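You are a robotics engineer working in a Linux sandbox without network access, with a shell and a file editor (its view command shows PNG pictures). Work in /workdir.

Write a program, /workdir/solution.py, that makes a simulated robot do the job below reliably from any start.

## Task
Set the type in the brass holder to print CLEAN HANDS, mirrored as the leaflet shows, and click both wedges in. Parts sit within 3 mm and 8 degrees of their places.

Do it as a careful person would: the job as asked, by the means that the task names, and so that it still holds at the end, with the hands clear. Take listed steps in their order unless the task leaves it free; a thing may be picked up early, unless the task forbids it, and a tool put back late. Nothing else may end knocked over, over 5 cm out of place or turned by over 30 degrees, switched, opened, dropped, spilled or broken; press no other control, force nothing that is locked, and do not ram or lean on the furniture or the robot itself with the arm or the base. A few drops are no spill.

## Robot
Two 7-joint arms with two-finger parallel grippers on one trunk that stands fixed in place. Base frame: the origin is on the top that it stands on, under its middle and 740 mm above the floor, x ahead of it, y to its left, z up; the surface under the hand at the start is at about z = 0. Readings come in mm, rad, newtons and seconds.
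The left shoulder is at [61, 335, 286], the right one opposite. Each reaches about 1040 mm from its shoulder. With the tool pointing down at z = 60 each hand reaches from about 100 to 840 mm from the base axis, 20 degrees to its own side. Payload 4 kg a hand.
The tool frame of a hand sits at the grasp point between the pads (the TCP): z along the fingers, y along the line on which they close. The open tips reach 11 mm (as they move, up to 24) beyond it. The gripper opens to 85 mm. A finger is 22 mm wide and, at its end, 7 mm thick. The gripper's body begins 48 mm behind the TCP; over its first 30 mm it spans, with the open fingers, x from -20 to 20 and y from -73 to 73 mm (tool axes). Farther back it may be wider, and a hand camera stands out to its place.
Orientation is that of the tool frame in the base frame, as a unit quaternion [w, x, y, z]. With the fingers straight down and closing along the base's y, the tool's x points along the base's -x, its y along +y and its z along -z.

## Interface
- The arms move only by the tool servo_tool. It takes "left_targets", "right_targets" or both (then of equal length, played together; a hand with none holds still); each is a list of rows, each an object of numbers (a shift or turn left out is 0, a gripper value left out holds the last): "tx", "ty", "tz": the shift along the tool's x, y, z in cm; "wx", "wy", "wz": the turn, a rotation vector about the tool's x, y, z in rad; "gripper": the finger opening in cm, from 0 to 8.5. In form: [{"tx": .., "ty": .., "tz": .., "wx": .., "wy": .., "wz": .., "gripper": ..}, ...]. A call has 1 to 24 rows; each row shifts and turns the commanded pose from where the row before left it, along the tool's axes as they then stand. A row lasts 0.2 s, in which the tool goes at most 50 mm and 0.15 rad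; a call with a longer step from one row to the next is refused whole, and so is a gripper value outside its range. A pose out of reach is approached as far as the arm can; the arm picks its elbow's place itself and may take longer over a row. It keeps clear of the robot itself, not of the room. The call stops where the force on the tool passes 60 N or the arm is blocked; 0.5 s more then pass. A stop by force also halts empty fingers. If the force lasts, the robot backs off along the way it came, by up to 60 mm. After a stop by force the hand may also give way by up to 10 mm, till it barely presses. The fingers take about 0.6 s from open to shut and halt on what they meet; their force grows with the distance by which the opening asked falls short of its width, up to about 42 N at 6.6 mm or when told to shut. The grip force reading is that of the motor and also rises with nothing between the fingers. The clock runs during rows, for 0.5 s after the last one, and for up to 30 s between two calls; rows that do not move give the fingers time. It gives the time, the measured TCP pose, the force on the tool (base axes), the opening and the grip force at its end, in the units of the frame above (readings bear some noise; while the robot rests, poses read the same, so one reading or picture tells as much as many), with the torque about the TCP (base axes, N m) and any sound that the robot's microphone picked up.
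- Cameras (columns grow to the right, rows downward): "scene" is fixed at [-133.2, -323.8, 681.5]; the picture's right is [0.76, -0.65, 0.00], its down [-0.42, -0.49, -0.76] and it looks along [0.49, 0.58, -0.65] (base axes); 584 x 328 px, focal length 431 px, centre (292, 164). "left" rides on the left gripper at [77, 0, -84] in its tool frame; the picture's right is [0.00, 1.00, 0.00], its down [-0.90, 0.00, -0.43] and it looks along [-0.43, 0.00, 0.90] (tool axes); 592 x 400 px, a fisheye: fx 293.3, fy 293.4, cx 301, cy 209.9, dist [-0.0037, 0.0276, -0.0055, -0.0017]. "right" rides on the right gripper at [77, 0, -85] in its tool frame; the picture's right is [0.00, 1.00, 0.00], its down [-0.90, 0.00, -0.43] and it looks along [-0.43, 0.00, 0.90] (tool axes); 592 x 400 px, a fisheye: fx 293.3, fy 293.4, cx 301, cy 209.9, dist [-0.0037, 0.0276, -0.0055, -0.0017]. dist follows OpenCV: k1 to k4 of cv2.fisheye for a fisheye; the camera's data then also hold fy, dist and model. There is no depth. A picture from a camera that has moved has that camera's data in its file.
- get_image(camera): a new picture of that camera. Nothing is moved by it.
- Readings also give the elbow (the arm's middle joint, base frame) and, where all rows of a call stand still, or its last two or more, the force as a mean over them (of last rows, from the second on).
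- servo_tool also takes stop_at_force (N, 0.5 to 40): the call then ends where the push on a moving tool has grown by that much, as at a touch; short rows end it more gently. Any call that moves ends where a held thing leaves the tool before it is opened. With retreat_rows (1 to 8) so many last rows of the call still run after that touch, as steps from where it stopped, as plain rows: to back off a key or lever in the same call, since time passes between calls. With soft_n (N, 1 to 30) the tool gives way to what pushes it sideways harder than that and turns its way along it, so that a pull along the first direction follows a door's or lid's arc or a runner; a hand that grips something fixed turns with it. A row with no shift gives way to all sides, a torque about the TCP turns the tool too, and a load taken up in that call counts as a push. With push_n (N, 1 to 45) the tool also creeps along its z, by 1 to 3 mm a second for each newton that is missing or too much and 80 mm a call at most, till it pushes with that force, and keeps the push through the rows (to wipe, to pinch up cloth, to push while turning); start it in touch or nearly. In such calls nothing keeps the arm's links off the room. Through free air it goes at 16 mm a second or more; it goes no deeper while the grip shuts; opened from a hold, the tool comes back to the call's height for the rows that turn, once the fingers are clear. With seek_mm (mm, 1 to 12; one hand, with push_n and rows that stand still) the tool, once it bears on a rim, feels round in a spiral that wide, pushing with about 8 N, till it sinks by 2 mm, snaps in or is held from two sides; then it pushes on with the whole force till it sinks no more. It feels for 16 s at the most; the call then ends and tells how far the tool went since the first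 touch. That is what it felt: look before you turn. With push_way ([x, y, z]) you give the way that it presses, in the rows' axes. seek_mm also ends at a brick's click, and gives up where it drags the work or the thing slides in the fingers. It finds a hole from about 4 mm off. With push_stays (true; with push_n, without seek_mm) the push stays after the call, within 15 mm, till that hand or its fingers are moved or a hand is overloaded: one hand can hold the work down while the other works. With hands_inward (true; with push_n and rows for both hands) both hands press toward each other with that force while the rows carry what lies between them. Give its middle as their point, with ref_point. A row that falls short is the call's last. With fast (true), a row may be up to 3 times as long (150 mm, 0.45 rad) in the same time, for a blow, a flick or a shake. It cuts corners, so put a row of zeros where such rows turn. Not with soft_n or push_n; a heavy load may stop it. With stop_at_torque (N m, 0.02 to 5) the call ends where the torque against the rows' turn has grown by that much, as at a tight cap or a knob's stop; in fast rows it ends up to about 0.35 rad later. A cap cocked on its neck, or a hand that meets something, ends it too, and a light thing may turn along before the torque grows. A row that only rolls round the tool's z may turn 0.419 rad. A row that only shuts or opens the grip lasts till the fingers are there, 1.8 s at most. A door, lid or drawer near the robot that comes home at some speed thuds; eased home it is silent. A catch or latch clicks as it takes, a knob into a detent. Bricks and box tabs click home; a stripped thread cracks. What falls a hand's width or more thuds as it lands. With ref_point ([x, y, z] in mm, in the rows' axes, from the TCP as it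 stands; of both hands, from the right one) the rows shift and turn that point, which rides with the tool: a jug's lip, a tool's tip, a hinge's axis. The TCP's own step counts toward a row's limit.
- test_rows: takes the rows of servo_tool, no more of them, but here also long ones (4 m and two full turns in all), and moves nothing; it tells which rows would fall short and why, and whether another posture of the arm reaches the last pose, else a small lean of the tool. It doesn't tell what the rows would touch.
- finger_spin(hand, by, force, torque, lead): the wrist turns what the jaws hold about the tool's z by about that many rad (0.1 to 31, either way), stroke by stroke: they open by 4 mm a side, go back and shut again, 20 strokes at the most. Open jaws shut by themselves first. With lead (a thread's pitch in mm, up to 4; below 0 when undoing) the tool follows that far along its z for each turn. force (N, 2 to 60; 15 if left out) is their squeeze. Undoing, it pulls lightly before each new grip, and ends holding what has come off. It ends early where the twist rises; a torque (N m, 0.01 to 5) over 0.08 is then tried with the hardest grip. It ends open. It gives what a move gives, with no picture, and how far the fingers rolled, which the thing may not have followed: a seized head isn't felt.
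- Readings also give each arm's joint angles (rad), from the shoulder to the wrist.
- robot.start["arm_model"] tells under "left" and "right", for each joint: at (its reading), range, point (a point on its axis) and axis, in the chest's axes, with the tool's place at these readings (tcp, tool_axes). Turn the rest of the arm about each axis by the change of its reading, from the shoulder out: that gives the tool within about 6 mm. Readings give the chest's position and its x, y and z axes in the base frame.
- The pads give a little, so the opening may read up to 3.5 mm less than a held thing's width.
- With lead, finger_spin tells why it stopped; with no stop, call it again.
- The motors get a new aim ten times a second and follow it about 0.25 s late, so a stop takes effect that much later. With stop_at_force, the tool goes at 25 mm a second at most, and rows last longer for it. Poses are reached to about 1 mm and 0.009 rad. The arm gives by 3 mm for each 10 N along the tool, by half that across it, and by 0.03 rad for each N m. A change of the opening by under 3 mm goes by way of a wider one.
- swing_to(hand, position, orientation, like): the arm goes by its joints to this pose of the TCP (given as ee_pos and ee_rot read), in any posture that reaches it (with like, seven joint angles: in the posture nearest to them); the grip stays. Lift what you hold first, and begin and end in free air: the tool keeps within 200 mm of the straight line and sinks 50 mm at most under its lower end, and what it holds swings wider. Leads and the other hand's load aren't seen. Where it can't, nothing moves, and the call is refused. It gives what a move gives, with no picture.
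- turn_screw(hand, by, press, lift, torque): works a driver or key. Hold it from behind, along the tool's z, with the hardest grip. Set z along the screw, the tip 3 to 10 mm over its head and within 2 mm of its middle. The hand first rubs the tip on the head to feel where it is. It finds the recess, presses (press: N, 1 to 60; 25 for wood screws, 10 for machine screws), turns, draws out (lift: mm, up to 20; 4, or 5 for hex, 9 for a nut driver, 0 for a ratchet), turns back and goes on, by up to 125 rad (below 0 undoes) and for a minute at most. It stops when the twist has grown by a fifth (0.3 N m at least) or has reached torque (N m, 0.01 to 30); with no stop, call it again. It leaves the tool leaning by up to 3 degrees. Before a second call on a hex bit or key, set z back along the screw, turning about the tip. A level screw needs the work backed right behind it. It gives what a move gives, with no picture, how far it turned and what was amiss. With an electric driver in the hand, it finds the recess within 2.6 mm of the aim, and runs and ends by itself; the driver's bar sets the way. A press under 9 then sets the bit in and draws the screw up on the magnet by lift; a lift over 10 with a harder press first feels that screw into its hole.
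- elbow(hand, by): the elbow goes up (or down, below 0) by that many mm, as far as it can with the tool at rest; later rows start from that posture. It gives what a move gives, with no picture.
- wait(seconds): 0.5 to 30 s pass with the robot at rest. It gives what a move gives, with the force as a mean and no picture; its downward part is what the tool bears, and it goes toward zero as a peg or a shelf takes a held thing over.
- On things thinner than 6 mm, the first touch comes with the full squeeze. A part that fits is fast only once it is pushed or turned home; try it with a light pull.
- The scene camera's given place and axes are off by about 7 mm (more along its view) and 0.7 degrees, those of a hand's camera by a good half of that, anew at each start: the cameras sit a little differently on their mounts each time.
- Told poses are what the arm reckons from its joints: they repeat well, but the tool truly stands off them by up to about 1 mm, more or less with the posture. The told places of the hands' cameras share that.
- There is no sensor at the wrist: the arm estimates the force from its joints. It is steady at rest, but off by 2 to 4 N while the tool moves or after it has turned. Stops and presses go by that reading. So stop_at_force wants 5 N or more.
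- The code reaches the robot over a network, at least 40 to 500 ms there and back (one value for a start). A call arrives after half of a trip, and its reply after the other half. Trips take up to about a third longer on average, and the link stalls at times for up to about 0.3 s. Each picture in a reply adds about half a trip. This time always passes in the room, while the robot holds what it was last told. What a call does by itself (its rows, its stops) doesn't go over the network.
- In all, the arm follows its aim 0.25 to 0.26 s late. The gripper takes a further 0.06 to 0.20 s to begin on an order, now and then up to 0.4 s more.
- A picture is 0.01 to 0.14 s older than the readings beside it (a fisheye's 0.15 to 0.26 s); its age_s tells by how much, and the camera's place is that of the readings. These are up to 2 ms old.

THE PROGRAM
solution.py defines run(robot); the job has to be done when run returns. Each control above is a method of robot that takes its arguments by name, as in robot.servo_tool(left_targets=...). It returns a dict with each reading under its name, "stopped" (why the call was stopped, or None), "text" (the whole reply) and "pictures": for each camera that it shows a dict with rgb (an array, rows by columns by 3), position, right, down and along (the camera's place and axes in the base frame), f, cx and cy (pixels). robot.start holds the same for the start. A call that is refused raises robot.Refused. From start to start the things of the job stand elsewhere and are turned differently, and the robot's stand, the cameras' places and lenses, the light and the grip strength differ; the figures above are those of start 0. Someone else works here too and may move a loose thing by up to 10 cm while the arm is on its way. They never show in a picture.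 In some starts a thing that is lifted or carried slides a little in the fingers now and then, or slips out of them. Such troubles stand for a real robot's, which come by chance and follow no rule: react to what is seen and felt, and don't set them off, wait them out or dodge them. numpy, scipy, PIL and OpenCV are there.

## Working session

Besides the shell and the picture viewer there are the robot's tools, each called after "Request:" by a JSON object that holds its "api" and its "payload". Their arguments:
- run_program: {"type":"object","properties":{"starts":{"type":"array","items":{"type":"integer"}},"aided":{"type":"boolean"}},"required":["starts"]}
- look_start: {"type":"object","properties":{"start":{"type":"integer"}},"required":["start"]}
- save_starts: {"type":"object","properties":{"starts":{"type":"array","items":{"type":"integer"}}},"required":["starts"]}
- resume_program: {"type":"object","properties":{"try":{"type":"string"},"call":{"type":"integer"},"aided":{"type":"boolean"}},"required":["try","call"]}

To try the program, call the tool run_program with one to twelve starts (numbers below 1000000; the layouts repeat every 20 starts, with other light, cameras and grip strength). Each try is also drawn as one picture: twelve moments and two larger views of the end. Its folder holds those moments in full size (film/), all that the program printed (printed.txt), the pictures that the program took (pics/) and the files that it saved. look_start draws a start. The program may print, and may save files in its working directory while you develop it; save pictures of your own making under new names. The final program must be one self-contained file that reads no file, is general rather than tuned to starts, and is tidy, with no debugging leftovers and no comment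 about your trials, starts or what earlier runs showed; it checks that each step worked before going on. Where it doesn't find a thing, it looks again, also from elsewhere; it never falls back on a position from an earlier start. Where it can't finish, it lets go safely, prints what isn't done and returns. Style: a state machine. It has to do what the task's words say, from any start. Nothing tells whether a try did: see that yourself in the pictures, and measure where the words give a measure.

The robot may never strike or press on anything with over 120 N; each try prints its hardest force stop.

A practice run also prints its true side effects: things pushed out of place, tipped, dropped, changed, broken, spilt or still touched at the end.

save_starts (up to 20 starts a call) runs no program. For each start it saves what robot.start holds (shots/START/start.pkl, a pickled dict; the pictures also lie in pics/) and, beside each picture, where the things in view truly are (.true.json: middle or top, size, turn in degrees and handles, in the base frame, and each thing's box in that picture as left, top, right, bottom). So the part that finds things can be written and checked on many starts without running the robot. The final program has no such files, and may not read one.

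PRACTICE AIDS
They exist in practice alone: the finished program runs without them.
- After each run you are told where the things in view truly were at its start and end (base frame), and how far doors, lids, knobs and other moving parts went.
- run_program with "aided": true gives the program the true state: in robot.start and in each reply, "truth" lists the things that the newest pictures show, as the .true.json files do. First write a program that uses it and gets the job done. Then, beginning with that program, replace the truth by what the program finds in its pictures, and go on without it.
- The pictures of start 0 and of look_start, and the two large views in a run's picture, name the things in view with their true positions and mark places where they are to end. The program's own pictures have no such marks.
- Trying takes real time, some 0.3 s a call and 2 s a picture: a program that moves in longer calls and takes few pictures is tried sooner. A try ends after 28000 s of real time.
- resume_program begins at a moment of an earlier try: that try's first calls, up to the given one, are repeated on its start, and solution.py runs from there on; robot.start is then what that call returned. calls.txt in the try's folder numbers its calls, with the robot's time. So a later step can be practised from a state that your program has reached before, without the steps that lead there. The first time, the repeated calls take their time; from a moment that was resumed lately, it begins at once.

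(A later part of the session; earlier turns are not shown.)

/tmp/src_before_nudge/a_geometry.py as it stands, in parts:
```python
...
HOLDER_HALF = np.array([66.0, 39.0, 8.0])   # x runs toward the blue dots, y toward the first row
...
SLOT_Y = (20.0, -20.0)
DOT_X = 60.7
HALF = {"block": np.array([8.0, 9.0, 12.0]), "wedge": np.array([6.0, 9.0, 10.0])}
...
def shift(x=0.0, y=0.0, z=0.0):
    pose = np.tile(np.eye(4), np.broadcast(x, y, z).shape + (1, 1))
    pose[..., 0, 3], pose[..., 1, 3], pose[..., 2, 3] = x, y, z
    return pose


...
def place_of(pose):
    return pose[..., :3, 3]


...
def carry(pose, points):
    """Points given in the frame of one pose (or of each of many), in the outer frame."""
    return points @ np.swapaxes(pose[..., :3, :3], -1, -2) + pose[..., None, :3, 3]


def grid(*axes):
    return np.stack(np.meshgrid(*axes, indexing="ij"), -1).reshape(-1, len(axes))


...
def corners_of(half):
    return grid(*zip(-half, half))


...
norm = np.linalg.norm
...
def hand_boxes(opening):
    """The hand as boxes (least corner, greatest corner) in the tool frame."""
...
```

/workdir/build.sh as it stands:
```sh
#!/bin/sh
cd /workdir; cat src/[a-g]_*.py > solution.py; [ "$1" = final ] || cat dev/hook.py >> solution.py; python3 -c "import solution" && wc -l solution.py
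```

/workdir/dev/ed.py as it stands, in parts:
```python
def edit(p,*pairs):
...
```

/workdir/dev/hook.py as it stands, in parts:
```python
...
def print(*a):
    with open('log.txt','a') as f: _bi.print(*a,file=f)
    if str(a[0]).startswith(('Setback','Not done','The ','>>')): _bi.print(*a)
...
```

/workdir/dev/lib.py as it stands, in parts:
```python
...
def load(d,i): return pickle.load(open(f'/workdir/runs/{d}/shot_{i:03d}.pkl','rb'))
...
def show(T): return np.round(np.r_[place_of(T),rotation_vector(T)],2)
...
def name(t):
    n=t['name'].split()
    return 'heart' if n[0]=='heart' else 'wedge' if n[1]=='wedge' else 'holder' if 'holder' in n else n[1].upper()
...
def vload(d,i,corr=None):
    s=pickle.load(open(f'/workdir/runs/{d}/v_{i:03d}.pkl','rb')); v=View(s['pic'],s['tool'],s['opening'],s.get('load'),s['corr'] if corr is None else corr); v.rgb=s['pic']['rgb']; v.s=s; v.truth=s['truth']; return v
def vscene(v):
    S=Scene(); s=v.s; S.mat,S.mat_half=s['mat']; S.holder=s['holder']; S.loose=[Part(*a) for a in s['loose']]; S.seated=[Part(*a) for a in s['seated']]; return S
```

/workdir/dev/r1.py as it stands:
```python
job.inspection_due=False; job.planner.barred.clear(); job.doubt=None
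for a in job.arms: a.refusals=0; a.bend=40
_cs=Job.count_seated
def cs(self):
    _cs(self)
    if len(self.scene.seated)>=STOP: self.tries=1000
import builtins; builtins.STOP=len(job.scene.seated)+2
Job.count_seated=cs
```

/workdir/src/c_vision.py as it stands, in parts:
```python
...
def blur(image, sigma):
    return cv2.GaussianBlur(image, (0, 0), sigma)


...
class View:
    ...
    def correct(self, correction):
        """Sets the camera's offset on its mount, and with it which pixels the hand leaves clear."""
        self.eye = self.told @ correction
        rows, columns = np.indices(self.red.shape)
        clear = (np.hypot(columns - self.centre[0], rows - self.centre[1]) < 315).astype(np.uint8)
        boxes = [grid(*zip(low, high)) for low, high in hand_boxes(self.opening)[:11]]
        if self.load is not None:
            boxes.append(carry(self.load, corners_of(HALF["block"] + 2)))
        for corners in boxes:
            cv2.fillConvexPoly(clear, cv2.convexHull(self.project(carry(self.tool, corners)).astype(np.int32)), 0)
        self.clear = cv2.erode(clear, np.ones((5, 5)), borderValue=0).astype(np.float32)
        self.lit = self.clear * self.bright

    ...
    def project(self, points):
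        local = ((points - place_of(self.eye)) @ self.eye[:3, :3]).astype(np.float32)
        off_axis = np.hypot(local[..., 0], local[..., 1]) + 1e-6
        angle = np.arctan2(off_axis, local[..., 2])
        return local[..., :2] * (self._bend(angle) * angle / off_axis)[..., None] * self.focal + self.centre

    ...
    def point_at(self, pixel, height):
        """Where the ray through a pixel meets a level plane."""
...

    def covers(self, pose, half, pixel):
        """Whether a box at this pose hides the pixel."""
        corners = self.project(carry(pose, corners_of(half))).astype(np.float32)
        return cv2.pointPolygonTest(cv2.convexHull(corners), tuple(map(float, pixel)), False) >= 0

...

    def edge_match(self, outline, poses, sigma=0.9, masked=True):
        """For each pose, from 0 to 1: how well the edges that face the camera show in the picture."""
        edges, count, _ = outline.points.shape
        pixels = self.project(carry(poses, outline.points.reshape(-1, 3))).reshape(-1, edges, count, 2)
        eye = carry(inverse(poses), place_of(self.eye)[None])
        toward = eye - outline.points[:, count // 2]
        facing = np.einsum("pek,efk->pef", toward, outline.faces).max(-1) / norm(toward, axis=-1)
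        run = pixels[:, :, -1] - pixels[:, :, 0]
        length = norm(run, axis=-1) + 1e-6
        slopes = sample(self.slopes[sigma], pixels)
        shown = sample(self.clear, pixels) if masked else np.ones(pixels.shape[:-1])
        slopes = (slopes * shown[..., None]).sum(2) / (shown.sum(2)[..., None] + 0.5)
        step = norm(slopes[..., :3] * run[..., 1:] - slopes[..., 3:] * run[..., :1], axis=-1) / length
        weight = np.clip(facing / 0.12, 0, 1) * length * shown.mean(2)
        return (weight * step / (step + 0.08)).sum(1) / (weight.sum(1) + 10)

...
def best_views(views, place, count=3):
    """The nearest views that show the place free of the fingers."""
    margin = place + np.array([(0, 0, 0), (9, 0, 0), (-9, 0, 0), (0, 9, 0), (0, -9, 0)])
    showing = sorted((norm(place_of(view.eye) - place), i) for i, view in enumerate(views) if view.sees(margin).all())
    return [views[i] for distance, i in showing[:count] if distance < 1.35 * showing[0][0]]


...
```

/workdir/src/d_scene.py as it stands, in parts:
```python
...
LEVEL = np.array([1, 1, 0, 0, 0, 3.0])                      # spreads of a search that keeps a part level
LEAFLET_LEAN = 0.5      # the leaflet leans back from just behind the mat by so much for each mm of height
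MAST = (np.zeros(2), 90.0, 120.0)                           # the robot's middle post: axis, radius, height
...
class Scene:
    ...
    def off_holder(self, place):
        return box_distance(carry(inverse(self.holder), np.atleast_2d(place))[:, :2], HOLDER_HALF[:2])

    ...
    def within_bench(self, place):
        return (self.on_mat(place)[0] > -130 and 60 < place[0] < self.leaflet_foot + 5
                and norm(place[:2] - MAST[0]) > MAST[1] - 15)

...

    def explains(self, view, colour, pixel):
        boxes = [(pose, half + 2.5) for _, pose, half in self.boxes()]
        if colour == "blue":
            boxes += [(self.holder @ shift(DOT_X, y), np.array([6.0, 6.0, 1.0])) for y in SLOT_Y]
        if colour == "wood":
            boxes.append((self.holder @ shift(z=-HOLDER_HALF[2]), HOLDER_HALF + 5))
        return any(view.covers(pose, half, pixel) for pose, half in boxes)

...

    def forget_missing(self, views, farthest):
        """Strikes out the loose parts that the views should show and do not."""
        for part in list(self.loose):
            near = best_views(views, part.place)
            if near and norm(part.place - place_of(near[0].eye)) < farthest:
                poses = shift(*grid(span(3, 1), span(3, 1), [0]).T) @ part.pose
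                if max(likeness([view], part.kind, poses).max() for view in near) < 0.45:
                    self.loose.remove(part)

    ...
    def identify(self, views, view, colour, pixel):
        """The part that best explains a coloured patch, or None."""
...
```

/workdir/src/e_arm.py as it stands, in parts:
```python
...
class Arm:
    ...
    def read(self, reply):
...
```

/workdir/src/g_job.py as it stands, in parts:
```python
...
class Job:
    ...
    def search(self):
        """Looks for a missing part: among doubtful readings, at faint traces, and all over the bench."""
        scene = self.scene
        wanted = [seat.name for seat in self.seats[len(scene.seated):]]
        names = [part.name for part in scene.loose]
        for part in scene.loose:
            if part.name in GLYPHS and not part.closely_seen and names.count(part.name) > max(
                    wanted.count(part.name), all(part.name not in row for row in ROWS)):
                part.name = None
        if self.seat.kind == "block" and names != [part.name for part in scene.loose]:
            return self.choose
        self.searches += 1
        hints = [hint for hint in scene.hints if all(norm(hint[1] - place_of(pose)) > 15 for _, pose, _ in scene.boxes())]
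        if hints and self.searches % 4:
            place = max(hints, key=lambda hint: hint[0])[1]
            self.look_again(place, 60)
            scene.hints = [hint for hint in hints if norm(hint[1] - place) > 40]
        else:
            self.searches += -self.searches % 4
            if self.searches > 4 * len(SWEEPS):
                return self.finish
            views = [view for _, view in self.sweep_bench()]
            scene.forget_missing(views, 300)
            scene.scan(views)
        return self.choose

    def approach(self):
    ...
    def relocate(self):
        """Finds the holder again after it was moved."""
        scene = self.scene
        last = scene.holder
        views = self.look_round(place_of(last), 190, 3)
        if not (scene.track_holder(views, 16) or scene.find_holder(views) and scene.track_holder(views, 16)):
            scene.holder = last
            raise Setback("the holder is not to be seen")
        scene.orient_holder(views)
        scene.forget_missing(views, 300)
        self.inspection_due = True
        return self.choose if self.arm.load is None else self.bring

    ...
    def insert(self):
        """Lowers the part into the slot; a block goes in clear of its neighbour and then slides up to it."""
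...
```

View /tmp/a.png

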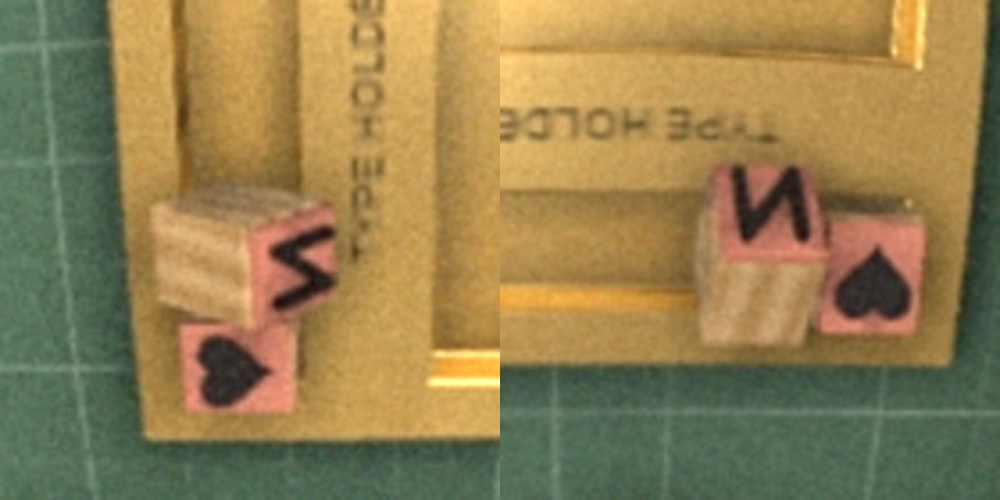

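```bash
cd /workdir && cp src/d_scene.py /tmp/d_old.py && cp src/c_vision.py /tmp/c_old.py && python3 - <<'E'
import sys; sys.path.insert(0,'dev'); from ed import edit
edit('src/c_vision.py',
(('''    def covers(self, pose, half, pixel):''','''    def edge_match('''),
'''    def blanked(self, mask, boxes):
        """The mask without the pixels that the boxes, given by their corners, cover."""
        mask = mask.astype(np.uint8)
        for corners in boxes:
            cv2.fillConvexPoly(mask, cv2.convexHull(self.project(corners).round().astype(np.int32)), 0)
        return mask

    def patches(self, colour, known):
        """Patches in a part's colour that lie outside the known boxes: (middle pixel, area in pixels)."""
        mask = (self.pink > 0.54 if colour == "pink" else self.blue > 0.42 if colour == "blue"
                else (self.pink > 0.35) & (self.blue < blur(self.blue, 15) - 0.07))
        mask = cv2.morphologyEx(self.blanked(mask * self.lit, known), cv2.MORPH_OPEN, np.ones((2, 2)))
        if colour == "pink":
            mask = cv2.morphologyEx(mask, cv2.MORPH_CLOSE, np.ones((5, 5)))
        _, _, stats, middles = cv2.connectedComponentsWithStats(mask)
        return zip(middles[1:], stats[1:, cv2.CC_STAT_AREA])

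'''),
(('''        clear = (np.hypot(columns''','''        self.clear = cv2.erode'''),
'''        boxes = [grid(*zip(low, high)) for low, high in hand_boxes(self.opening)[:11]]
        if self.load is not None:
            boxes.append(carry(self.load, corners_of(HALF["block"] + 2)))
        within_lens = np.hypot(columns - self.centre[0], rows - self.centre[1]) < 315
        clear = self.blanked(within_lens, [carry(self.tool, corners) for corners in boxes])
'''))
edit('src/d_scene.py',
(('''    def explains(self''','''    def forget_missing'''),
'''    def known(self, colour):
        """The corners of all the boxes that account for a colour."""
        boxes = [(pose, half + 2.5) for _, pose, half in self.boxes()]
        if colour == "blue":
            boxes += [(self.holder @ shift(DOT_X, y), np.array([6.0, 6.0, 1.0])) for y in SLOT_Y]
        if colour == "wood":
            boxes.append((self.holder @ shift(z=-HOLDER_HALF[2]), HOLDER_HALF + 5))
        return [carry(pose, corners_of(half)) for pose, half in boxes]

    def seeds(self, views, colour, farthest):
        """Patches that no known part accounts for, the largest first: (view, pixel, place)."""
        found = []
        for view in views:
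            for pixel, area in view.patches(colour, self.known(colour)):
                place = view.point_at(pixel, 22.0)
                distance = norm(place - place_of(view.eye))
                size = area * (distance / view.focal[0]) ** 2
                if LEAST_PATCH[colour] < size < 1200 and distance < farthest and self.within_bench(place):
                    found.append((area, view, pixel, place))
        return [seed[1:] for seed in sorted(found, key=lambda seed: -seed[0])]

    def scan(self, views, farthest=400.0):
        """Adds the parts that the views show and that are not known yet."""
        for colour in LEAST_PATCH:
            tried = []
            seeds = self.seeds(views, colour, farthest)
            while seeds:
                view, pixel, place = seeds.pop(0)
                near = [other for other, other_place in tried if norm(place - other_place) < 6]
                if view in near or len(near) > 1:
                    continue
                tried.append((view, place))
                part = self.identify(views, view, colour, pixel)
                if part is None or any(norm(part.place - place_of(pose)) < 11 for _, pose, _ in self.boxes()):
                    continue
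                if part.match > (0.52 if colour == "wood" else 0.45):
                    self.loose.append(part)
                    seeds = self.seeds(views, colour, farthest)
                elif part.match > 0.33:
                    self.hints.append((part.match, part.place))

'''),
('''LEAFLET_LEAN =''','''LEAST_PATCH = {"pink": 8, "blue": 60, "wood": 120}           # in square mm
LEAFLET_LEAN ='''))
E
cat > dev/t30.py <<'E'
exec(open('/workdir/dev/lib.py').read())
import os
if sys.argv[1]=='old':
    exec(open('/tmp/c_old.py').read()); exec(open('/tmp/d_old.py').read())
tot=dict(groups=0,new=0,false=0,missed=0,t=0)
for d in sys.argv[2:]:
    groups=[];cur=[]
    for l in open(f'/workdir/runs/{d}/log.txt'):
        if l.startswith('STATE'): 
            if cur: groups.append((st,cur))
            cur=[]; st=l.split()[1]
        elif l.strip().startswith('pic'): cur.append(int(l.split()[1]))
    for st,ids in groups:
        if st not in('survey','approach','examine','recover','inspect','choose'): continue
        if st=='survey':
            last=vload(d,groups[1][1][0]); corr={}
            for g in groups[1:]:
                s=pickle.load(open(f'/workdir/runs/{d}/v_{g[1][0]:03d}.pkl','rb')); corr.setdefault(s['cam'],s['corr'])
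            vs=[vload(d,i) for i in ids[:12]]
            if len(corr)<2: continue
            for v in vs: v.correct(corr[v.s['cam']])
            S=vscene(last); S.loose=[]; far=400
        else:
            vs=[vload(d,i) for i in ids[:3]]; S=vscene(vs[0]); far=210
            if st=='examine':
                c=np.mean([place_of(v.tool) for v in vs],0); S.loose.remove(min(S.loose,key=lambda p:norm(p.place[:2]-c[:2])))
            S.forget_missing(vs,190)
        if not vs[0].truth: continue
        truth={(t['name'],*t['centre']):t for v in vs for t in v.truth if 'holder' not in t['name'] and 'mat' not in t['name']}.values()
        n=len(S.loose); t0=time.process_time(); S.scan(vs,far); tot['t']+=time.process_time()-t0; tot['groups']+=1
        for p in S.loose[n:]:
            t=min(truth,key=lambda t:norm(p.place-t['centre'])); e=norm(p.place-t['centre']); tot['new']+=1
            if e>6: tot['false']+=1; print(d,st,ids[:3],'FALSE',p.name,show(p.pose),round(p.match,2),name(t),t['centre'],t['tilt'])
        for t in truth:
            c=np.array(t['centre']); b=best_views(vs,c)
            if b and norm(place_of(b[0].eye)-c)<far-30 and min(norm(place_of(P)-c) for _,P,_ in S.boxes())>8: tot['missed']+=1; print(d,st,ids[:3],'MISSED',name(t),t['centre'],t['tilt'])
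print(tot)
E
R="018_start7 018_start8 018_start11 019_start16 019_start17 019_start18 019_start19"; (timeout 570 python3 dev/t30.py old $R > /tmp/old.txt 2>&1 &  timeout 570 python3 dev/t30.py new $R > /tmp/new.txt 2>&1; wait); echo OLD; cat /tmp/old.txt | cut -c1-200; echo NEW; cat /tmp/new.txt | cut -c1-200
```

```text
OLD
018_start7 survey [0, 1, 2] MISSED LEAFLET [598.0, 88.0, 133.0] 0
019_start16 recover [24, 25, 26] FALSE heart [318.67  81.92  18.     0.     0.   -88.79] 0.96 heart [324.0, 81.0, 24.0] 0
019_start16 examine [27, 28, 29] MISSED heart [324.0, 81.0, 24.0] 0
019_start16 recover [35, 36, 37] FALSE N [410.79  44.58  24.     0.     0.   -40.87] 0.93 N [411.0, 43.0, 18.0] 0
019_start16 approach [38, 39, 40] MISSED heart [324.0, 81.0, 24.0] 0
019_start16 recover [52, 53, 54] FALSE N [403.06  25.16  24.     0.     0.    11.72] 0.9 N [404.0, 23.0, 18.0] 0
019_start16 recover [65, 66, 67] FALSE N [ 402.28   29.53   24.     -0.     -0.   -168.84] 0.91 N [403.0, 29.0, 18.0] 0
019_start16 approach [68] MISSED heart [324.0, 81.0, 24.0] 0
019_start17 examine [62, 63, 64] FALSE heart [323.7   78.63  18.    -0.    -0.   -90.28] 0.96 heart [324.0, 80.0, 24.0] 0
019_start17 recover [69, 70, 71] MISSED N [281.0, 19.0, 28.0] 66
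019_start17 examine [72, 73, 74] MISSED N [281.0, 19.0, 28.0] 66
019_start17 recover [75, 76, 77] FALSE None [323.59  44.86  15.    90.     0.74   0.74] 0.64 N [323.0, 44.0, 24.0] 90
019_start17 recover [75, 76, 77] MISSED N [281.0, 19.0, 28.0] 63
019_start17 recover [75, 76, 77] MISSED N [323.0, 44.0, 24.0] 90
019_start17 examine [78, 79, 80] MISSED N [281.0, 19.0, 28.0] 63
019_start17 recover [81, 82, 83] FALSE None [323.31  46.68  15.    90.     0.81   0.81] 0.79 N [323.0, 45.0, 21.0] 90
019_start17 recover [81, 82, 83] MISSED N [280.0, 19.0, 28.0] 61
019_start17 examine [84, 85, 86] MISSED N [280.0, 19.0, 28.0] 61
019_start17 examine [87, 88, 89] MISSED N [280.0, 19.0, 28.0] 60
019_start17 recover [91, 92, 93] MISSED N [280.0, 19.0, 28.0] 60
019_start17 examine [94, 95, 96] MISSED N [280.0, 19.0, 28.0] 60
019_start17 examine [97, 98, 99] MISSED N [280.0, 19.0, 28.0] 60
019_start18 recover [56, 57, 58] MISSED N [322.0, 13.0, 27.0] 45
019_start18 examine [59, 60, 61] FALSE None [329.91  14.99  31.    73.19 -62.81 -62.81] 0.7 N [322.0, 13.0, 27.0] 45
019_start18 examine [59, 60, 61] MISSED N [322.0, 13.0, 27.0] 45
019_start18 examine [65, 66, 67] MISSED N [322.0, 13.0, 27.0] 45
019_start18 examine [73, 74, 75] MISSED N [322.0, 13.0, 27.0] 45
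019_start18 examine [81, 82, 83] MISSED N [322.0, 13.0, 27.0] 45
019_start18 approach [86] FALSE None [317.05  10.75  21.    71.   -66.54 -66.54] 0.65 N [322.0, 13.0, 27.0] 45
019_start18 approach [90] MISSED N [323.0, 13.0, 27.0] 56
019_start18 approach [94] MISSED N [323.0, 13.0, 27.0] 55
019_start18 approach [98] MISSED N [323.0, 13.0, 27.0] 55
019_start18 approach [102] MISSED N [323.0, 14.0, 27.0] 58
019_start18 approach [106] MISSED N [323.0, 14.0, 27.0] 55
019_start18 approach [110] MISSED N [323.0, 13.0, 27.0] 55
019_start18 approach [114] MISSED N [323.0, 14.0, 27.0] 57
019_start18 approach [118] MISSED N [323.0, 14.0, 27.0] 56
019_start18 approach [122] MISSED N [323.0, 14.0, 27.0] 55
019_start18 approach [126] MISSED N [323.0, 14.0, 27.0] 55
019_start18 approach [130] MISSED N [323.0, 14.0, 27.0] 56
019_start18 approach [134] MISSED N [323.0, 14.0, 27.0] 55
019_start18 approach [138] MISSED N [323.0, 14.0, 27.0] 58
019_start18 approach [142] MISSED N [323.0, 14.0, 27.0] 58
019_start18 approach [146] MISSED N [323.0, 14.0, 27.0] 56
019_start18 approach [150] MISSED N [323.0, 14.0, 27.0] 59
019_start18 approach [154] MISSED N [323.0, 14.0, 27.0] 55
{'groups': 243, 'new': 194, 'false': 9, 'missed': 37, 't': 95.25168680499993}
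NEW
018_start7 survey [0, 1, 2] MISSED LEAFLET [598.0, 88.0, 133.0] 0
019_start16 recover [24, 25, 26] FALSE heart [318.67  81.93  18.     0.     0.   -88.74] 0.97 heart [324.0, 81.0, 24.0] 0
019_start16 examine [27, 28, 29] MISSED heart [324.0, 81.0, 24.0] 0
019_start16 recover [35, 36, 37] FALSE N [410.79  44.58  24.     0.     0.   -40.87] 0.93 N [411.0, 43.0, 18.0] 0
019_start16 approach [38, 39, 40] MISSED heart [324.0, 81.0, 24.0] 0
019_start16 recover [52, 53, 54] FALSE N [403.06  25.16  24.     0.     0.    11.72] 0.9 N [404.0, 23.0, 18.0] 0
019_start16 recover [65, 66, 67] FALSE N [ 402.28   29.53   24.     -0.     -0.   -168.84] 0.91 N [403.0, 29.0, 18.0] 0
019_start16 approach [68] FALSE None [321.02  93.63  15.    68.09  71.11  71.11] 0.63 heart [324.0, 81.0, 24.0] 0
019_start16 approach [68] MISSED heart [324.0, 81.0, 24.0] 0
019_start17 examine [62, 63, 64] FALSE heart [323.7   78.63  18.    -0.    -0.   -90.28] 0.96 heart [324.0, 80.0, 24.0] 0
019_start17 recover [75, 76, 77] FALSE None [323.59  44.86  15.    90.     0.74   0.74] 0.64 N [323.0, 44.0, 24.0] 90
019_start17 recover [75, 76, 77] MISSED N [323.0, 44.0, 24.0] 90
019_start17 recover [81, 82, 83] FALSE None [323.31  46.68  15.    90.     0.81   0.81] 0.79 N [323.0, 45.0, 21.0] 90
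019_start18 approach [86] FALSE None [317.04  10.73  21.    70.94 -66.64 -66.64] 0.65 N [322.0, 13.0, 27.0] 45
019_start18 approach [90] FALSE None [320.56   9.25  21.    71.5  -65.71 -65.71] 0.67 N [323.0, 13.0, 27.0] 56
019_start18 approach [94] FALSE None [320.6    8.88  21.    71.94 -64.98 -64.98] 0.67 N [323.0, 13.0, 27.0] 55
019_start18 approach [98] FALSE None [320.9   10.    21.    71.26 -66.11 -66.11] 0.67 N [323.0, 13.0, 27.0] 55
019_start18 approach [102] FALSE None [320.54  10.1   21.    70.91 -66.68 -66.68] 0.66 N [323.0, 14.0, 27.0] 58
019_start18 approach [106] FALSE None [320.79  10.06  21.    71.12 -66.35 -66.35] 0.66 N [323.0, 14.0, 27.0] 55
019_start18 approach [110] FALSE None [326.58  15.84  31.    72.3  -64.36 -64.36] 0.67 N [323.0, 13.0, 27.0] 55
019_start18 approach [114] FALSE None [322.64  10.26  21.    72.56 -63.91 -63.91] 0.65 N [323.0, 14.0, 27.0] 57
019_start18 approach [118] FALSE None [320.81  10.39  21.    71.35 -65.95 -65.95] 0.66 N [323.0, 14.0, 27.0] 56
019_start18 approach [122] FALSE None [320.9   10.46  21.    70.96 -66.6  -66.6 ] 0.64 N [323.0, 14.0, 27.0] 55
019_start18 approach [126] FALSE None [ 319.56   10.14   20.    125.24    4.38 -125.24] 0.66 N [323.0, 14.0, 27.0] 55
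019_start18 approach [126] MISSED N [323.0, 14.0, 27.0] 55
019_start18 approach [130] FALSE None [320.7   10.52  21.    71.13 -66.33 -66.33] 0.67 N [323.0, 14.0, 27.0] 56
019_start18 approach [134] FALSE None [320.7    9.55  21.    71.15 -66.29 -66.29] 0.66 N [323.0, 14.0, 27.0] 55
019_start18 approach [138] FALSE None [320.84  10.63  21.    71.09 -66.39 -66.39] 0.67 N [323.0, 14.0, 27.0] 58
019_start18 approach [142] FALSE None [320.4   10.3   21.    71.13 -66.32 -66.32] 0.65 N [323.0, 14.0, 27.0] 58
019_start18 approach [146] FALSE None [320.75  10.05  21.    71.33 -65.98 -65.98] 0.66 N [323.0, 14.0, 27.0] 56
019_start18 approach [150] FALSE None [321.94  10.33  21.    72.24 -64.46 -64.46] 0.64 N [323.0, 14.0, 27.0] 59
019_start18 approach [154] FALSE None [ 319.7     9.56   20.   -127.16    0.26  127.16] 0.66 N [323.0, 14.0, 27.0] 55
019_start18 approach [154] MISSED N [323.0, 14.0, 27.0] 55
{'groups': 243, 'new': 226, 'false': 26, 'missed': 7, 't': 138.2296750780001}
```

```bash
cd /workdir && python3 - <<'E'
import sys; sys.path.insert(0,'dev'); from ed import edit
edit('src/g_job.py',
('''        last = scene.holder
        views =''','''        last = scene.holder
        scene.loose = [part for part in scene.loose if scene.off_holder(part.place)[0] > 10]
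        views ='''),
('''        scene.forget_missing(views, 300)
        self.inspection_due = True
''','''        scene.forget_missing(views, 300)
        scene.scan(views)
        self.inspection_due = True
'''))
E
./build.sh; sed -i 's/^job.inspection_due/job.setbacks=52; job.inspection_due/' dev/r1.py; echo "019_start18 383 r1.py choose" > dev/resume.txt
```

```text
1811 solution.py
```

Request:
{"api": "resume_program", "payload": {"try": "019_start18", "call": 383, "aided": true}}

```text
start 18: the program ran to its end; ended at 987 s after 366 calls; force stops 0; side effects: none; picture: runs/021_start18/film.png
truly, at the start (base frame, mm): heart type block middle [219.0, -29.0, 18.0], turned 27.0 degrees; letter n type block middle [397.0, 53.0, 18.0], turned 72.0 degrees; letter a type block middle [195.0, 22.0, 18.0], turned -9.0 degrees; letter e type block middle [192.0, 61.0, 18.0], turned -31.0 degrees; letter l type block middle [283.0, 256.0, 18.0], turned -102.0 degrees; letter c type block middle [244.0, 150.0, 18.0], turned 6.0 degrees; letter s type block middle [315.0, -330.0, 18.0], turned 174.0 degrees; letter d type block middle [400.0, 225.0, 18.0], turned 4.0 degrees; letter n type block middle [463.0, 53.0, 18.0], turned -28.0 degrees; letter a type block middle [255.0, 99.0, 18.0], turned -15.0 degrees; letter h type block middle [441.0, -151.0, 18.0], turned 6.0 degrees; heart type block middle [425.0, 171.0, 18.0], turned -34.0 degrees; locking wedge middle [347.0, 164.0, 16.0], turned 46.0 degrees; locking wedge middle [257.0, -269.0, 16.0], turned -177.0 degrees; letter t type block middle [341.0, 114.0, 18.0], turned -90.0 degrees; letter y type block middle [398.0, -146.0, 18.0], turned -87.0 degrees
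truly, at the end (base frame, mm): heart type block middle [326.0, 31.0, 24.0], turned -91.0 degrees; letter n type block middle [399.0, 6.0, 18.0], turned -80.0 degrees; letter a type block middle [195.0, 22.0, 18.0], turned -9.0 degrees; letter e type block middle [192.0, 61.0, 18.0], turned -31.0 degrees; letter c type block middle [244.0, 150.0, 18.0], turned 6.0 degrees; letter s type block middle [315.0, -330.0, 18.0], turned 174.0 degrees; letter d type block middle [400.0, 225.0, 18.0], turned 4.0 degrees; letter n type block middle [325.0, 15.0, 27.0], turned -91.0 degrees; letter a type block middle [255.0, 99.0, 18.0], turned -15.0 degrees; letter h type block middle [441.0, -151.0, 18.0], turned 6.0 degrees; heart type block middle [425.0, 171.0, 18.0], turned -34.0 degrees; locking wedge middle [347.0, 164.0, 16.0], turned 46.0 degrees; locking wedge middle [257.0, -269.0, 16.0], turned -177.0 degrees; letter y type block middle [398.0, -146.0, 18.0], turned -87.0 degrees; letter t type block middle [341.0, 114.0, 18.0], turned -90.0 degrees
Setback: the fingers did not get the part
Setback: the arm fell short
Setback: there is no room to get at a part
Setback: stopped in row 4 (left hand): the force on the tool changed by as much as was asked; the commanded pose now lies on the row's line, as far along as the tool got
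Setback: stopped in row 4 (left hand): the force on the tool changed by as much as was asked; the commanded pose now lies on the row's line, as far along as the tool got
Setback: stopped in row 4 (left hand): the force on the tool changed by as much as was asked; the commanded pose now lies on the row's line, as far along as the tool got
Setback: stopped in row 4 (left hand): the force on the tool changed by as much as was asked; the commanded pose now lies on the row's line, as far along as the tool got
Setback: stopped in row 4 (left hand): the force on the tool changed by as much as was asked; the commanded pose now lies on the row's line, as far along as the tool got
Not done: N in row 1
Not done: A in row 1
Not done: E in row 1
Not done: L in row 1
Not done: C in row 1
Not done: wedge in row 1
Not done: S in row 2
Not done: D in row 2
Not done: N in row 2
Not done: A in row 2
Not done: H in row 2
Not done: heart in row 2
Not done: wedge in row 2
```

```bash
cd /workdir && cat > dev/tr.sh <<'E'
#!/bin/sh
d=${1:-$(ls -t /workdir/runs | head -1)}; grep -nE "^STATE|Setback|>>|!!|truth|  part |TEST|ELBOW" /workdir/runs/$d/log.txt | grep -v "heard: snap$" | grep -vE "STATE (choose|insert|verify)" | cut -c1-${W:-170}
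E
chmod +x dev/tr.sh; dev/tr.sh | head -70; grep -A9 "STATE nudge" runs/021_start18/log.txt | cut -c1-150
```

```text
2:STATE examine call 383 t 492 1 (None, [321.0, 12.0, 27.0])
13:    part None [321.8  13.3  27.2 -71.8   4.1 164.7] 0.68
14:      truth N [322.0, 13.0, 27.0] -90.0 45 est-true [-0.2  0.3  0.2]
15:STATE nudge call 398 t 508 1 (None, [322.0, 13.0, 27.0])
31:STATE inspect call 418 t 537 1 (None, [322.0, 13.0, 27.0])
38:STATE examine call 426 t 550 1 (None, [319.0, 18.0, 31.0])
48:    part None [ 329.5   12.8   30.  -125.8    3.3  125.8] 0.63
49:      truth N [322.0, 12.0, 27.0] -90.0 46 est-true [7.5 0.8 3. ]
50:STATE grasp call 439 t 565 1 (None, [329.0, 13.0, 30.0])
55:Setback: the fingers did not get the part
56:STATE recover call 447 t 582 1 (None, [329.0, 13.0, 30.0])
58:Setback: the arm fell short
59:STATE recover call 449 t 585 1 (None, [329.0, 13.0, 30.0])
73:STATE examine call 466 t 603 1 (None, [329.0, 13.0, 31.0])
83:    part None [323.5  13.5  26.8  40.  -40.5 -85.5] 0.73
84:      truth N [324.0, 14.0, 27.0] -91.0 49 est-true [-0.5 -0.5 -0.2]
85:STATE nudge call 479 t 618 1 (None, [324.0, 13.0, 27.0])
103:STATE inspect call 503 t 653 1 (None, [324.0, 13.0, 27.0])
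111:STATE examine call 511 t 664 1 (None, [331.0, 13.0, 31.0])
121:    part None [323.8  12.7  27.5  39.8 -38.8 -84.3] 0.72
122:      truth N [324.0, 13.0, 27.0] -91.0 50 est-true [-0.2 -0.3  0.5]
123:STATE nudge call 524 t 680 1 (None, [324.0, 13.0, 27.0])
139:STATE inspect call 544 t 709 1 (None, [324.0, 13.0, 27.0])
147:STATE examine call 552 t 724 1 (None, [331.0, 13.0, 30.0])
157:    part None [320.2  18.6  21.   87.7 -23.7 -23.7] 0.59
158:      truth N [324.0, 13.0, 27.0] -91.0 49 est-true [-3.8  5.6 -6. ]
159:STATE nudge call 565 t 741 1 (None, [320.0, 19.0, 21.0])
160:Setback: there is no room to get at a part
161:STATE recover call 565 t 741 1 (None, [320.0, 19.0, 21.0])
166:STATE examine call 567 t 746 1 (None, [320.0, 19.0, 21.0])
177:    part None [323.7  12.3  27.1  40.2 -39.2 -85. ] 0.73
178:      truth N [324.0, 13.0, 27.0] -91.0 49 est-true [-0.3 -0.7  0.1]
179:STATE nudge call 582 t 763 1 (None, [324.0, 12.0, 27.0])
196:STATE inspect call 604 t 795 1 (None, [324.0, 12.0, 27.0])
203:STATE examine call 612 t 807 1 (None, [420.0, -16.0, 14.0])
212:    part None [ 420.3  -16.1   14.   116.3   20.7 -116.3] 0.85
213:      truth N [420.0, -15.0, 14.0] 20.0 90 est-true [ 0.3 -1.1  0. ]
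214:STATE grasp call 625 t 821 1 (None, [420.0, -16.0, 14.0])
219:STATE set_down call 631 t 832 1 (None, [420.0, -16.0, 14.0])
221:    !! left 838.2 left hand out of reach, approached as far as the arm can: row 1
222:    ELBOW left [269. 228. 637.] [241. 196. 641.] [ 0.1  0.2 -0.3]
228:STATE examine call 640 t 849 1 (None, [440.0, -36.0, 18.0])
237:    part N [439.9 -35.6  18.   -0.   -0.  -99.5] 0.93
238:      truth N [440.0, -35.0, 18.0] -99.0 0 est-true [-0.1 -0.6  0. ]
240:STATE approach call 653 t 863 1 ('N', [440.0, -36.0, 18.0])
243:    part N [440.3 -35.2  18.    0.    0.   79.9] 0.95
244:      truth N [440.0, -35.0, 18.0] -99.0 0 est-true [ 0.3 -0.2  0. ]
245:STATE grasp call 656 t 865 1 ('N', [440.0, -35.0, 18.0])
249:STATE bring call 660 t 872 1 ('N', [440.0, -35.0, 18.0])
253:      truth N [326.0, 15.0, 59.0] -90.0 0 est-true [-0.4  0.5 -0.6]
256:    !! left 877.9 stopped in row 4 (left hand): the force on the tool changed by as much as was asked; the commanded pose now lies on the row's line, as far along as 
258:Setback: stopped in row 4 (left hand): the force on the tool changed by as much as was asked; the commanded pose now lies on the row's line, as far along as the tool 
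259:STATE recover call 665 t 878 1 ('N', [440.0, -35.0, 18.0])
263:STATE bring call 667 t 881 1 ('N', [440.0, -35.0, 18.0])
267:      truth N [326.0, 14.0, 59.0] -91.0 2 est-true [-0.   1.2 -0.6]
270:    !! left 885.6 stopped in row 4 (left hand): the force on the tool changed by as much as was asked; the commanded pose now lies on the row's line, as far along as 
272:Setback: stopped in row 4 (left hand): the force on the tool changed by as much as was asked; the commanded pose now lies on the row's line, as far along as the tool 
273:STATE recover call 672 t 886 1 ('N', [440.0, -35.0, 18.0])
277:STATE put_aside call 674 t 888 1 ('N', [440.0, -35.0, 18.0])
278:STATE set_down call 674 t 888 1 ('N', [440.0, -35.0, 18.0])
284:STATE inspect call 680 t 897 1 ('N', [440.0, -35.0, 18.0])
292:STATE approach call 688 t 905 1 ('N', [420.0, 4.0, 18.0])
296:    part N [419.    3.5  18.    0.    0.   98.9] 0.94
297:      truth N [419.0, 4.0, 18.0] -80.0 0 est-true [ 0.  -0.5  0. ]
298:STATE grasp call 693 t 913 1 ('N', [419.0, 3.0, 18.0])
302:STATE bring call 697 t 920 1 ('N', [419.0, 3.0, 18.0])
306:      truth N [325.0, 16.0, 59.0] -91.0 1 est-true [ 0.2 -0.1 -0.7]
309:    !! left 925.4 stopped in row 4 (left hand): the force on the tool changed by as much as was asked; the commanded pose now lies on the row's line, as far along as 
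311:Setback: stopped in row 4 (left hand): the force on the tool changed by as much as was asked; the commanded pose now lies on the row's line, as far along as the tool 
312:STATE recover call 702 t 925 1 ('N', [419.0, 3.0, 18.0])
STATE nudge call 398 t 508 1 (None, [322.0, 13.0, 27.0])
    mv l 515.8 [316.8  13.5  71.9] e [ 0.2  0.5 -0.1] [-0.1 -0.   0.2] F [ 2. -1.  0.] w 0.0 j [  46   33   -7  112    6   35 -126] [ 35. -60.] el [22
    mv l 517.6 [318.5  13.9  70.9] e [-0.3 -0.1 -0. ] [0.2 0.1 0.2] F [ 1.  0. -1.] w 0.0 j [  49   33   -2  112    2   35 -143] [ 35. -39.] el [214 1
    mv l 518.6 [318.5  13.9  71.4] e [-0.2 -0.  -0.6] [0.2 0.1 0.1] F [-0.  0.  0.] w 0.0
    mv l 523.7 [318.6 -10.1  71.4] e [0.3 0.9 0.1] [ 0.  -0.3 -0.4] F [ 1. -1.  0.] w 0.0 j [  52   34   -1  109    2   36 -144] [ 37. -37.] el [212 1
    mv l 524.7 [318.6 -10.1  70.9] e [ 0.  -0.1  0.5] [-0.1  0.4  0.1] F [ 1. -1.  0.] w 0.0
STATE choose call 405 t 525 1 (None, [322.0, 13.0, 27.0])
    mv l 526.4 [318.5 -53.1 110. ] e [-0.4 -0.3  0.3] [ 0.  -0.2  0.2] F [1. 0. 0.] w 84.7
    pic 3 left choose
    mv l 529.9 [276.1 -10.8 110.1] e [-0.   0.6  0.5] [-0.   0.2 -0. ] F [ 1. -1.  2.] w 84.7 j [ 42  30 -21 111  15  42 -93] [  41. -102.] el [218 19
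--
STATE nudge call 479 t 618 1 (None, [324.0, 13.0, 27.0])
    mv l 625.9 [332.1  17.2  74. ] e [-0.1 -0.3 -0.1] [0.1 0.2 0.1] F [-3. -2.  1.] w 0.0 j [ 18  43 -47 109  43  47 -12] [  36. -208.] el [332 247 59
    mv l 628.9 [326.7  15.5  72.7] e [-0.1  0.2  0.4] [-0.1  0.1 -0.2] F [-2. -1. -1.] w 0.0 j [ 31  36 -27 111  25  39 -69] [  35. -135.] el [276 208
    mv l 632.0 [321.4  13.9  71.3] e [ 0.7 -0.5  0.1] [-0.  -0.1  0.2] F [-2. -1. -0.] w 0.0 j [  45   33   -7  112    6   35 -125] [ 35. -61.] el [22
    mv l 633.8 [319.8  13.4  70.9] e [-0.4  0.6  0.1] [-0.1 -0.1 -0.1] F [-1. -2.  1.] w 0.0 j [  50   33    0  112    0   35 -141] [ 35. -39.] el [21
    mv l 634.8 [319.8  13.4  71.5] e [ 0.5 -0.1  0. ] [ 0.2  0.3 -0.3] F [ 1. -1.  0.] w 0.0
    mv l 639.9 [343.8  13.5  71.5] e [-1.   0.2 -0.2] [0.1 0.1 0.2] F [-1. -0. -0.] w 0.0 j [  48   34    0  109    0   37 -138] [ 37. -41.] el [223 1
    mv l 640.8 [343.8  13.5  70.9] e [ 0.2 -0.7  0.6] [0.  0.  0.2] F [-1.  0.  0.] w 0.0
STATE choose call 490 t 641 1 (None, [324.0, 13.0, 27.0])
    mv l 642.5 [331.8 -41.6 110. ] e [0.  0.2 0.3] [-0.1 -0.1 -0.2] F [-1.  0.  0.] w 84.7
--
STATE nudge call 524 t 680 1 (None, [324.0, 13.0, 27.0])
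    mv l 687.9 [320.5  12.6  71.7] e [-0.3  0.7 -0.1] [-0.2 -0.1 -0. ] F [-0.  1.  0.] w 0.0 j [  49   33   -2  112    2   35 -127] [ 35. -55.] el [21
    mv l 689.5 [320.3  12.5  70.9] e [-0.1  0.1 -0.5] [0.2 0.2 0. ] F [-0.  1. -0.] w 0.0
    mv l 690.5 [320.3  12.5  72.2] e [0.2 0.  0.4] [ 0.1  0.1 -0.1] F [1. 0. 0.] w 0.0
    mv l 695.6 [320.1 -11.5  72.2] e [ 0.   0.4 -0. ] [ 0.1  0.1 -0.1] F [ 1.  0. -1.] w 0.0 j [  54   35    2  108   -2   37 -140] [ 37. -38.] el [20
    mv l 696.6 [320.1 -11.5  70.9] e [0.  0.4 0.3] [ 0.2  0.2 -0.1] F [ 1.  0. -0.] w 0.0
STATE choose call 531 t 697 1 (None, [324.0, 13.0, 27.0])
    mv l 698.2 [320.2 -54.5 110. ] e [-0.2 -0.4  0.1] [-0.2 -0.2  0. ] F [ 1. -0. -1.] w 84.7
    pic 25 left choose
    mv l 701.8 [277.8 -12.3 110. ] e [-0.4 -0.2 -0.1] [-0.2 -0.1 -0.1] F [ 0. -1. -1.] w 84.7 j [ 45  30 -17 110  13  42 -90] [  41. -102.] el [209 18
--
STATE nudge call 565 t 741 1 (None, [320.0, 19.0, 21.0])
Setback: there is no room to get at a part
STATE recover call 565 t 741 1 (None, [320.0, 19.0, 21.0])
    mv l 746.3 [320.   12.7  74.8] e [0. 0. 0.] [ 0.  0. -0.] F [0. 0. 0.] w 31.2
    mat [360.  -15.5   6.    0.    0.   90. ] [397. 168.] holder [305.3 -16.2  22.   -0.   -0.  -90.7] [array([ 0.3, -1.1,  4. , -0.1, -0. ,  0.1]), a
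    loose [('D', [400, 225, 18], 0.9), ('C', [243, 149, 18], 0.92), ('H', [442, -151, 18], 0.91), ('A', [195, 22, 18], 0.92), ('E', [192, 61, 18], 0.9
STATE choose call 567 t 746 1 (None, [320.0, 19.0, 21.0])
STATE examine call 567 t 746 1 (None, [320.0, 19.0, 21.0])
    mv l 750.8 [320.2   9.5  75. ] e [-0.1  0.6 -0.3] [ 0.1 -0.3 -0.1] F [2. 1. 2.] w 31.2 j [  51   33    0  111    1   36 -121] [ 36. -59.] el [209 
    mv l 752.6 [320.2   8.6  75. ] e [ 0.6 -0.4 -0.2] [-0.1  0.2  0.1] F [2. 1. 2.] w 31.2 j [  53   33    4  111   -4   36 -137] [ 36. -39.] el [202 
--
STATE nudge call 582 t 763 1 (None, [324.0, 12.0, 27.0])
    mv l 770.4 [320.3  21.6  73.1] e [ 0.4 -0.3 -0.2] [-0.2  0.2  0.4] F [ 0. -0. -0.] w 0.0 j [ 32  35 -25 112  23  37 -56] [  35. -146.] el [267 207
    mv l 773.4 [320.2  14.8  71.5] e [-0.9  0.9 -0. ] [-0.1 -0.1 -0.1] F [-0.  1.  1.] w 0.0 j [  47   33   -4  112    4   35 -113] [ 35. -70.] el [21
    mv l 775.4 [320.1  12.   70.9] e [ 0.6 -0.9 -0.1] [ 0.2  0.2 -0.2] F [2. 1. 2.] w 0.0 j [  54   33    5  111   -5   36 -135] [ 35. -40.] el [201 1
    mv l 776.3 [320.1  12.   71.8] e [ 0.2 -0.3 -0.5] [-0.2 -0.1  0.1] F [-0.  0.  0.] w 0.0
    mv l 781.5 [344.1  11.7  71.8] e [-0.4  0.5  0.2] [-0.2 -0.1  0.1] F [-1.  0. -1.] w 0.0 j [  51   34    4  109   -4   36 -133] [ 36. -43.] el [21
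    mv l 782.5 [344.1  11.7  70.9] e [-0.2 -0.   0.2] [ 0.5 -0.2  0.1] F [-1. -0. -1.] w 0.0
STATE choose call 591 t 782 1 (None, [324.0, 12.0, 27.0])
    mv l 784.1 [332.1 -43.1 110. ] e [-0.3 -0.8  0. ] [ 0.3 -0.2 -0.3] F [ 0.  0. -1.] w 85.2
    pic 36 left choose
```

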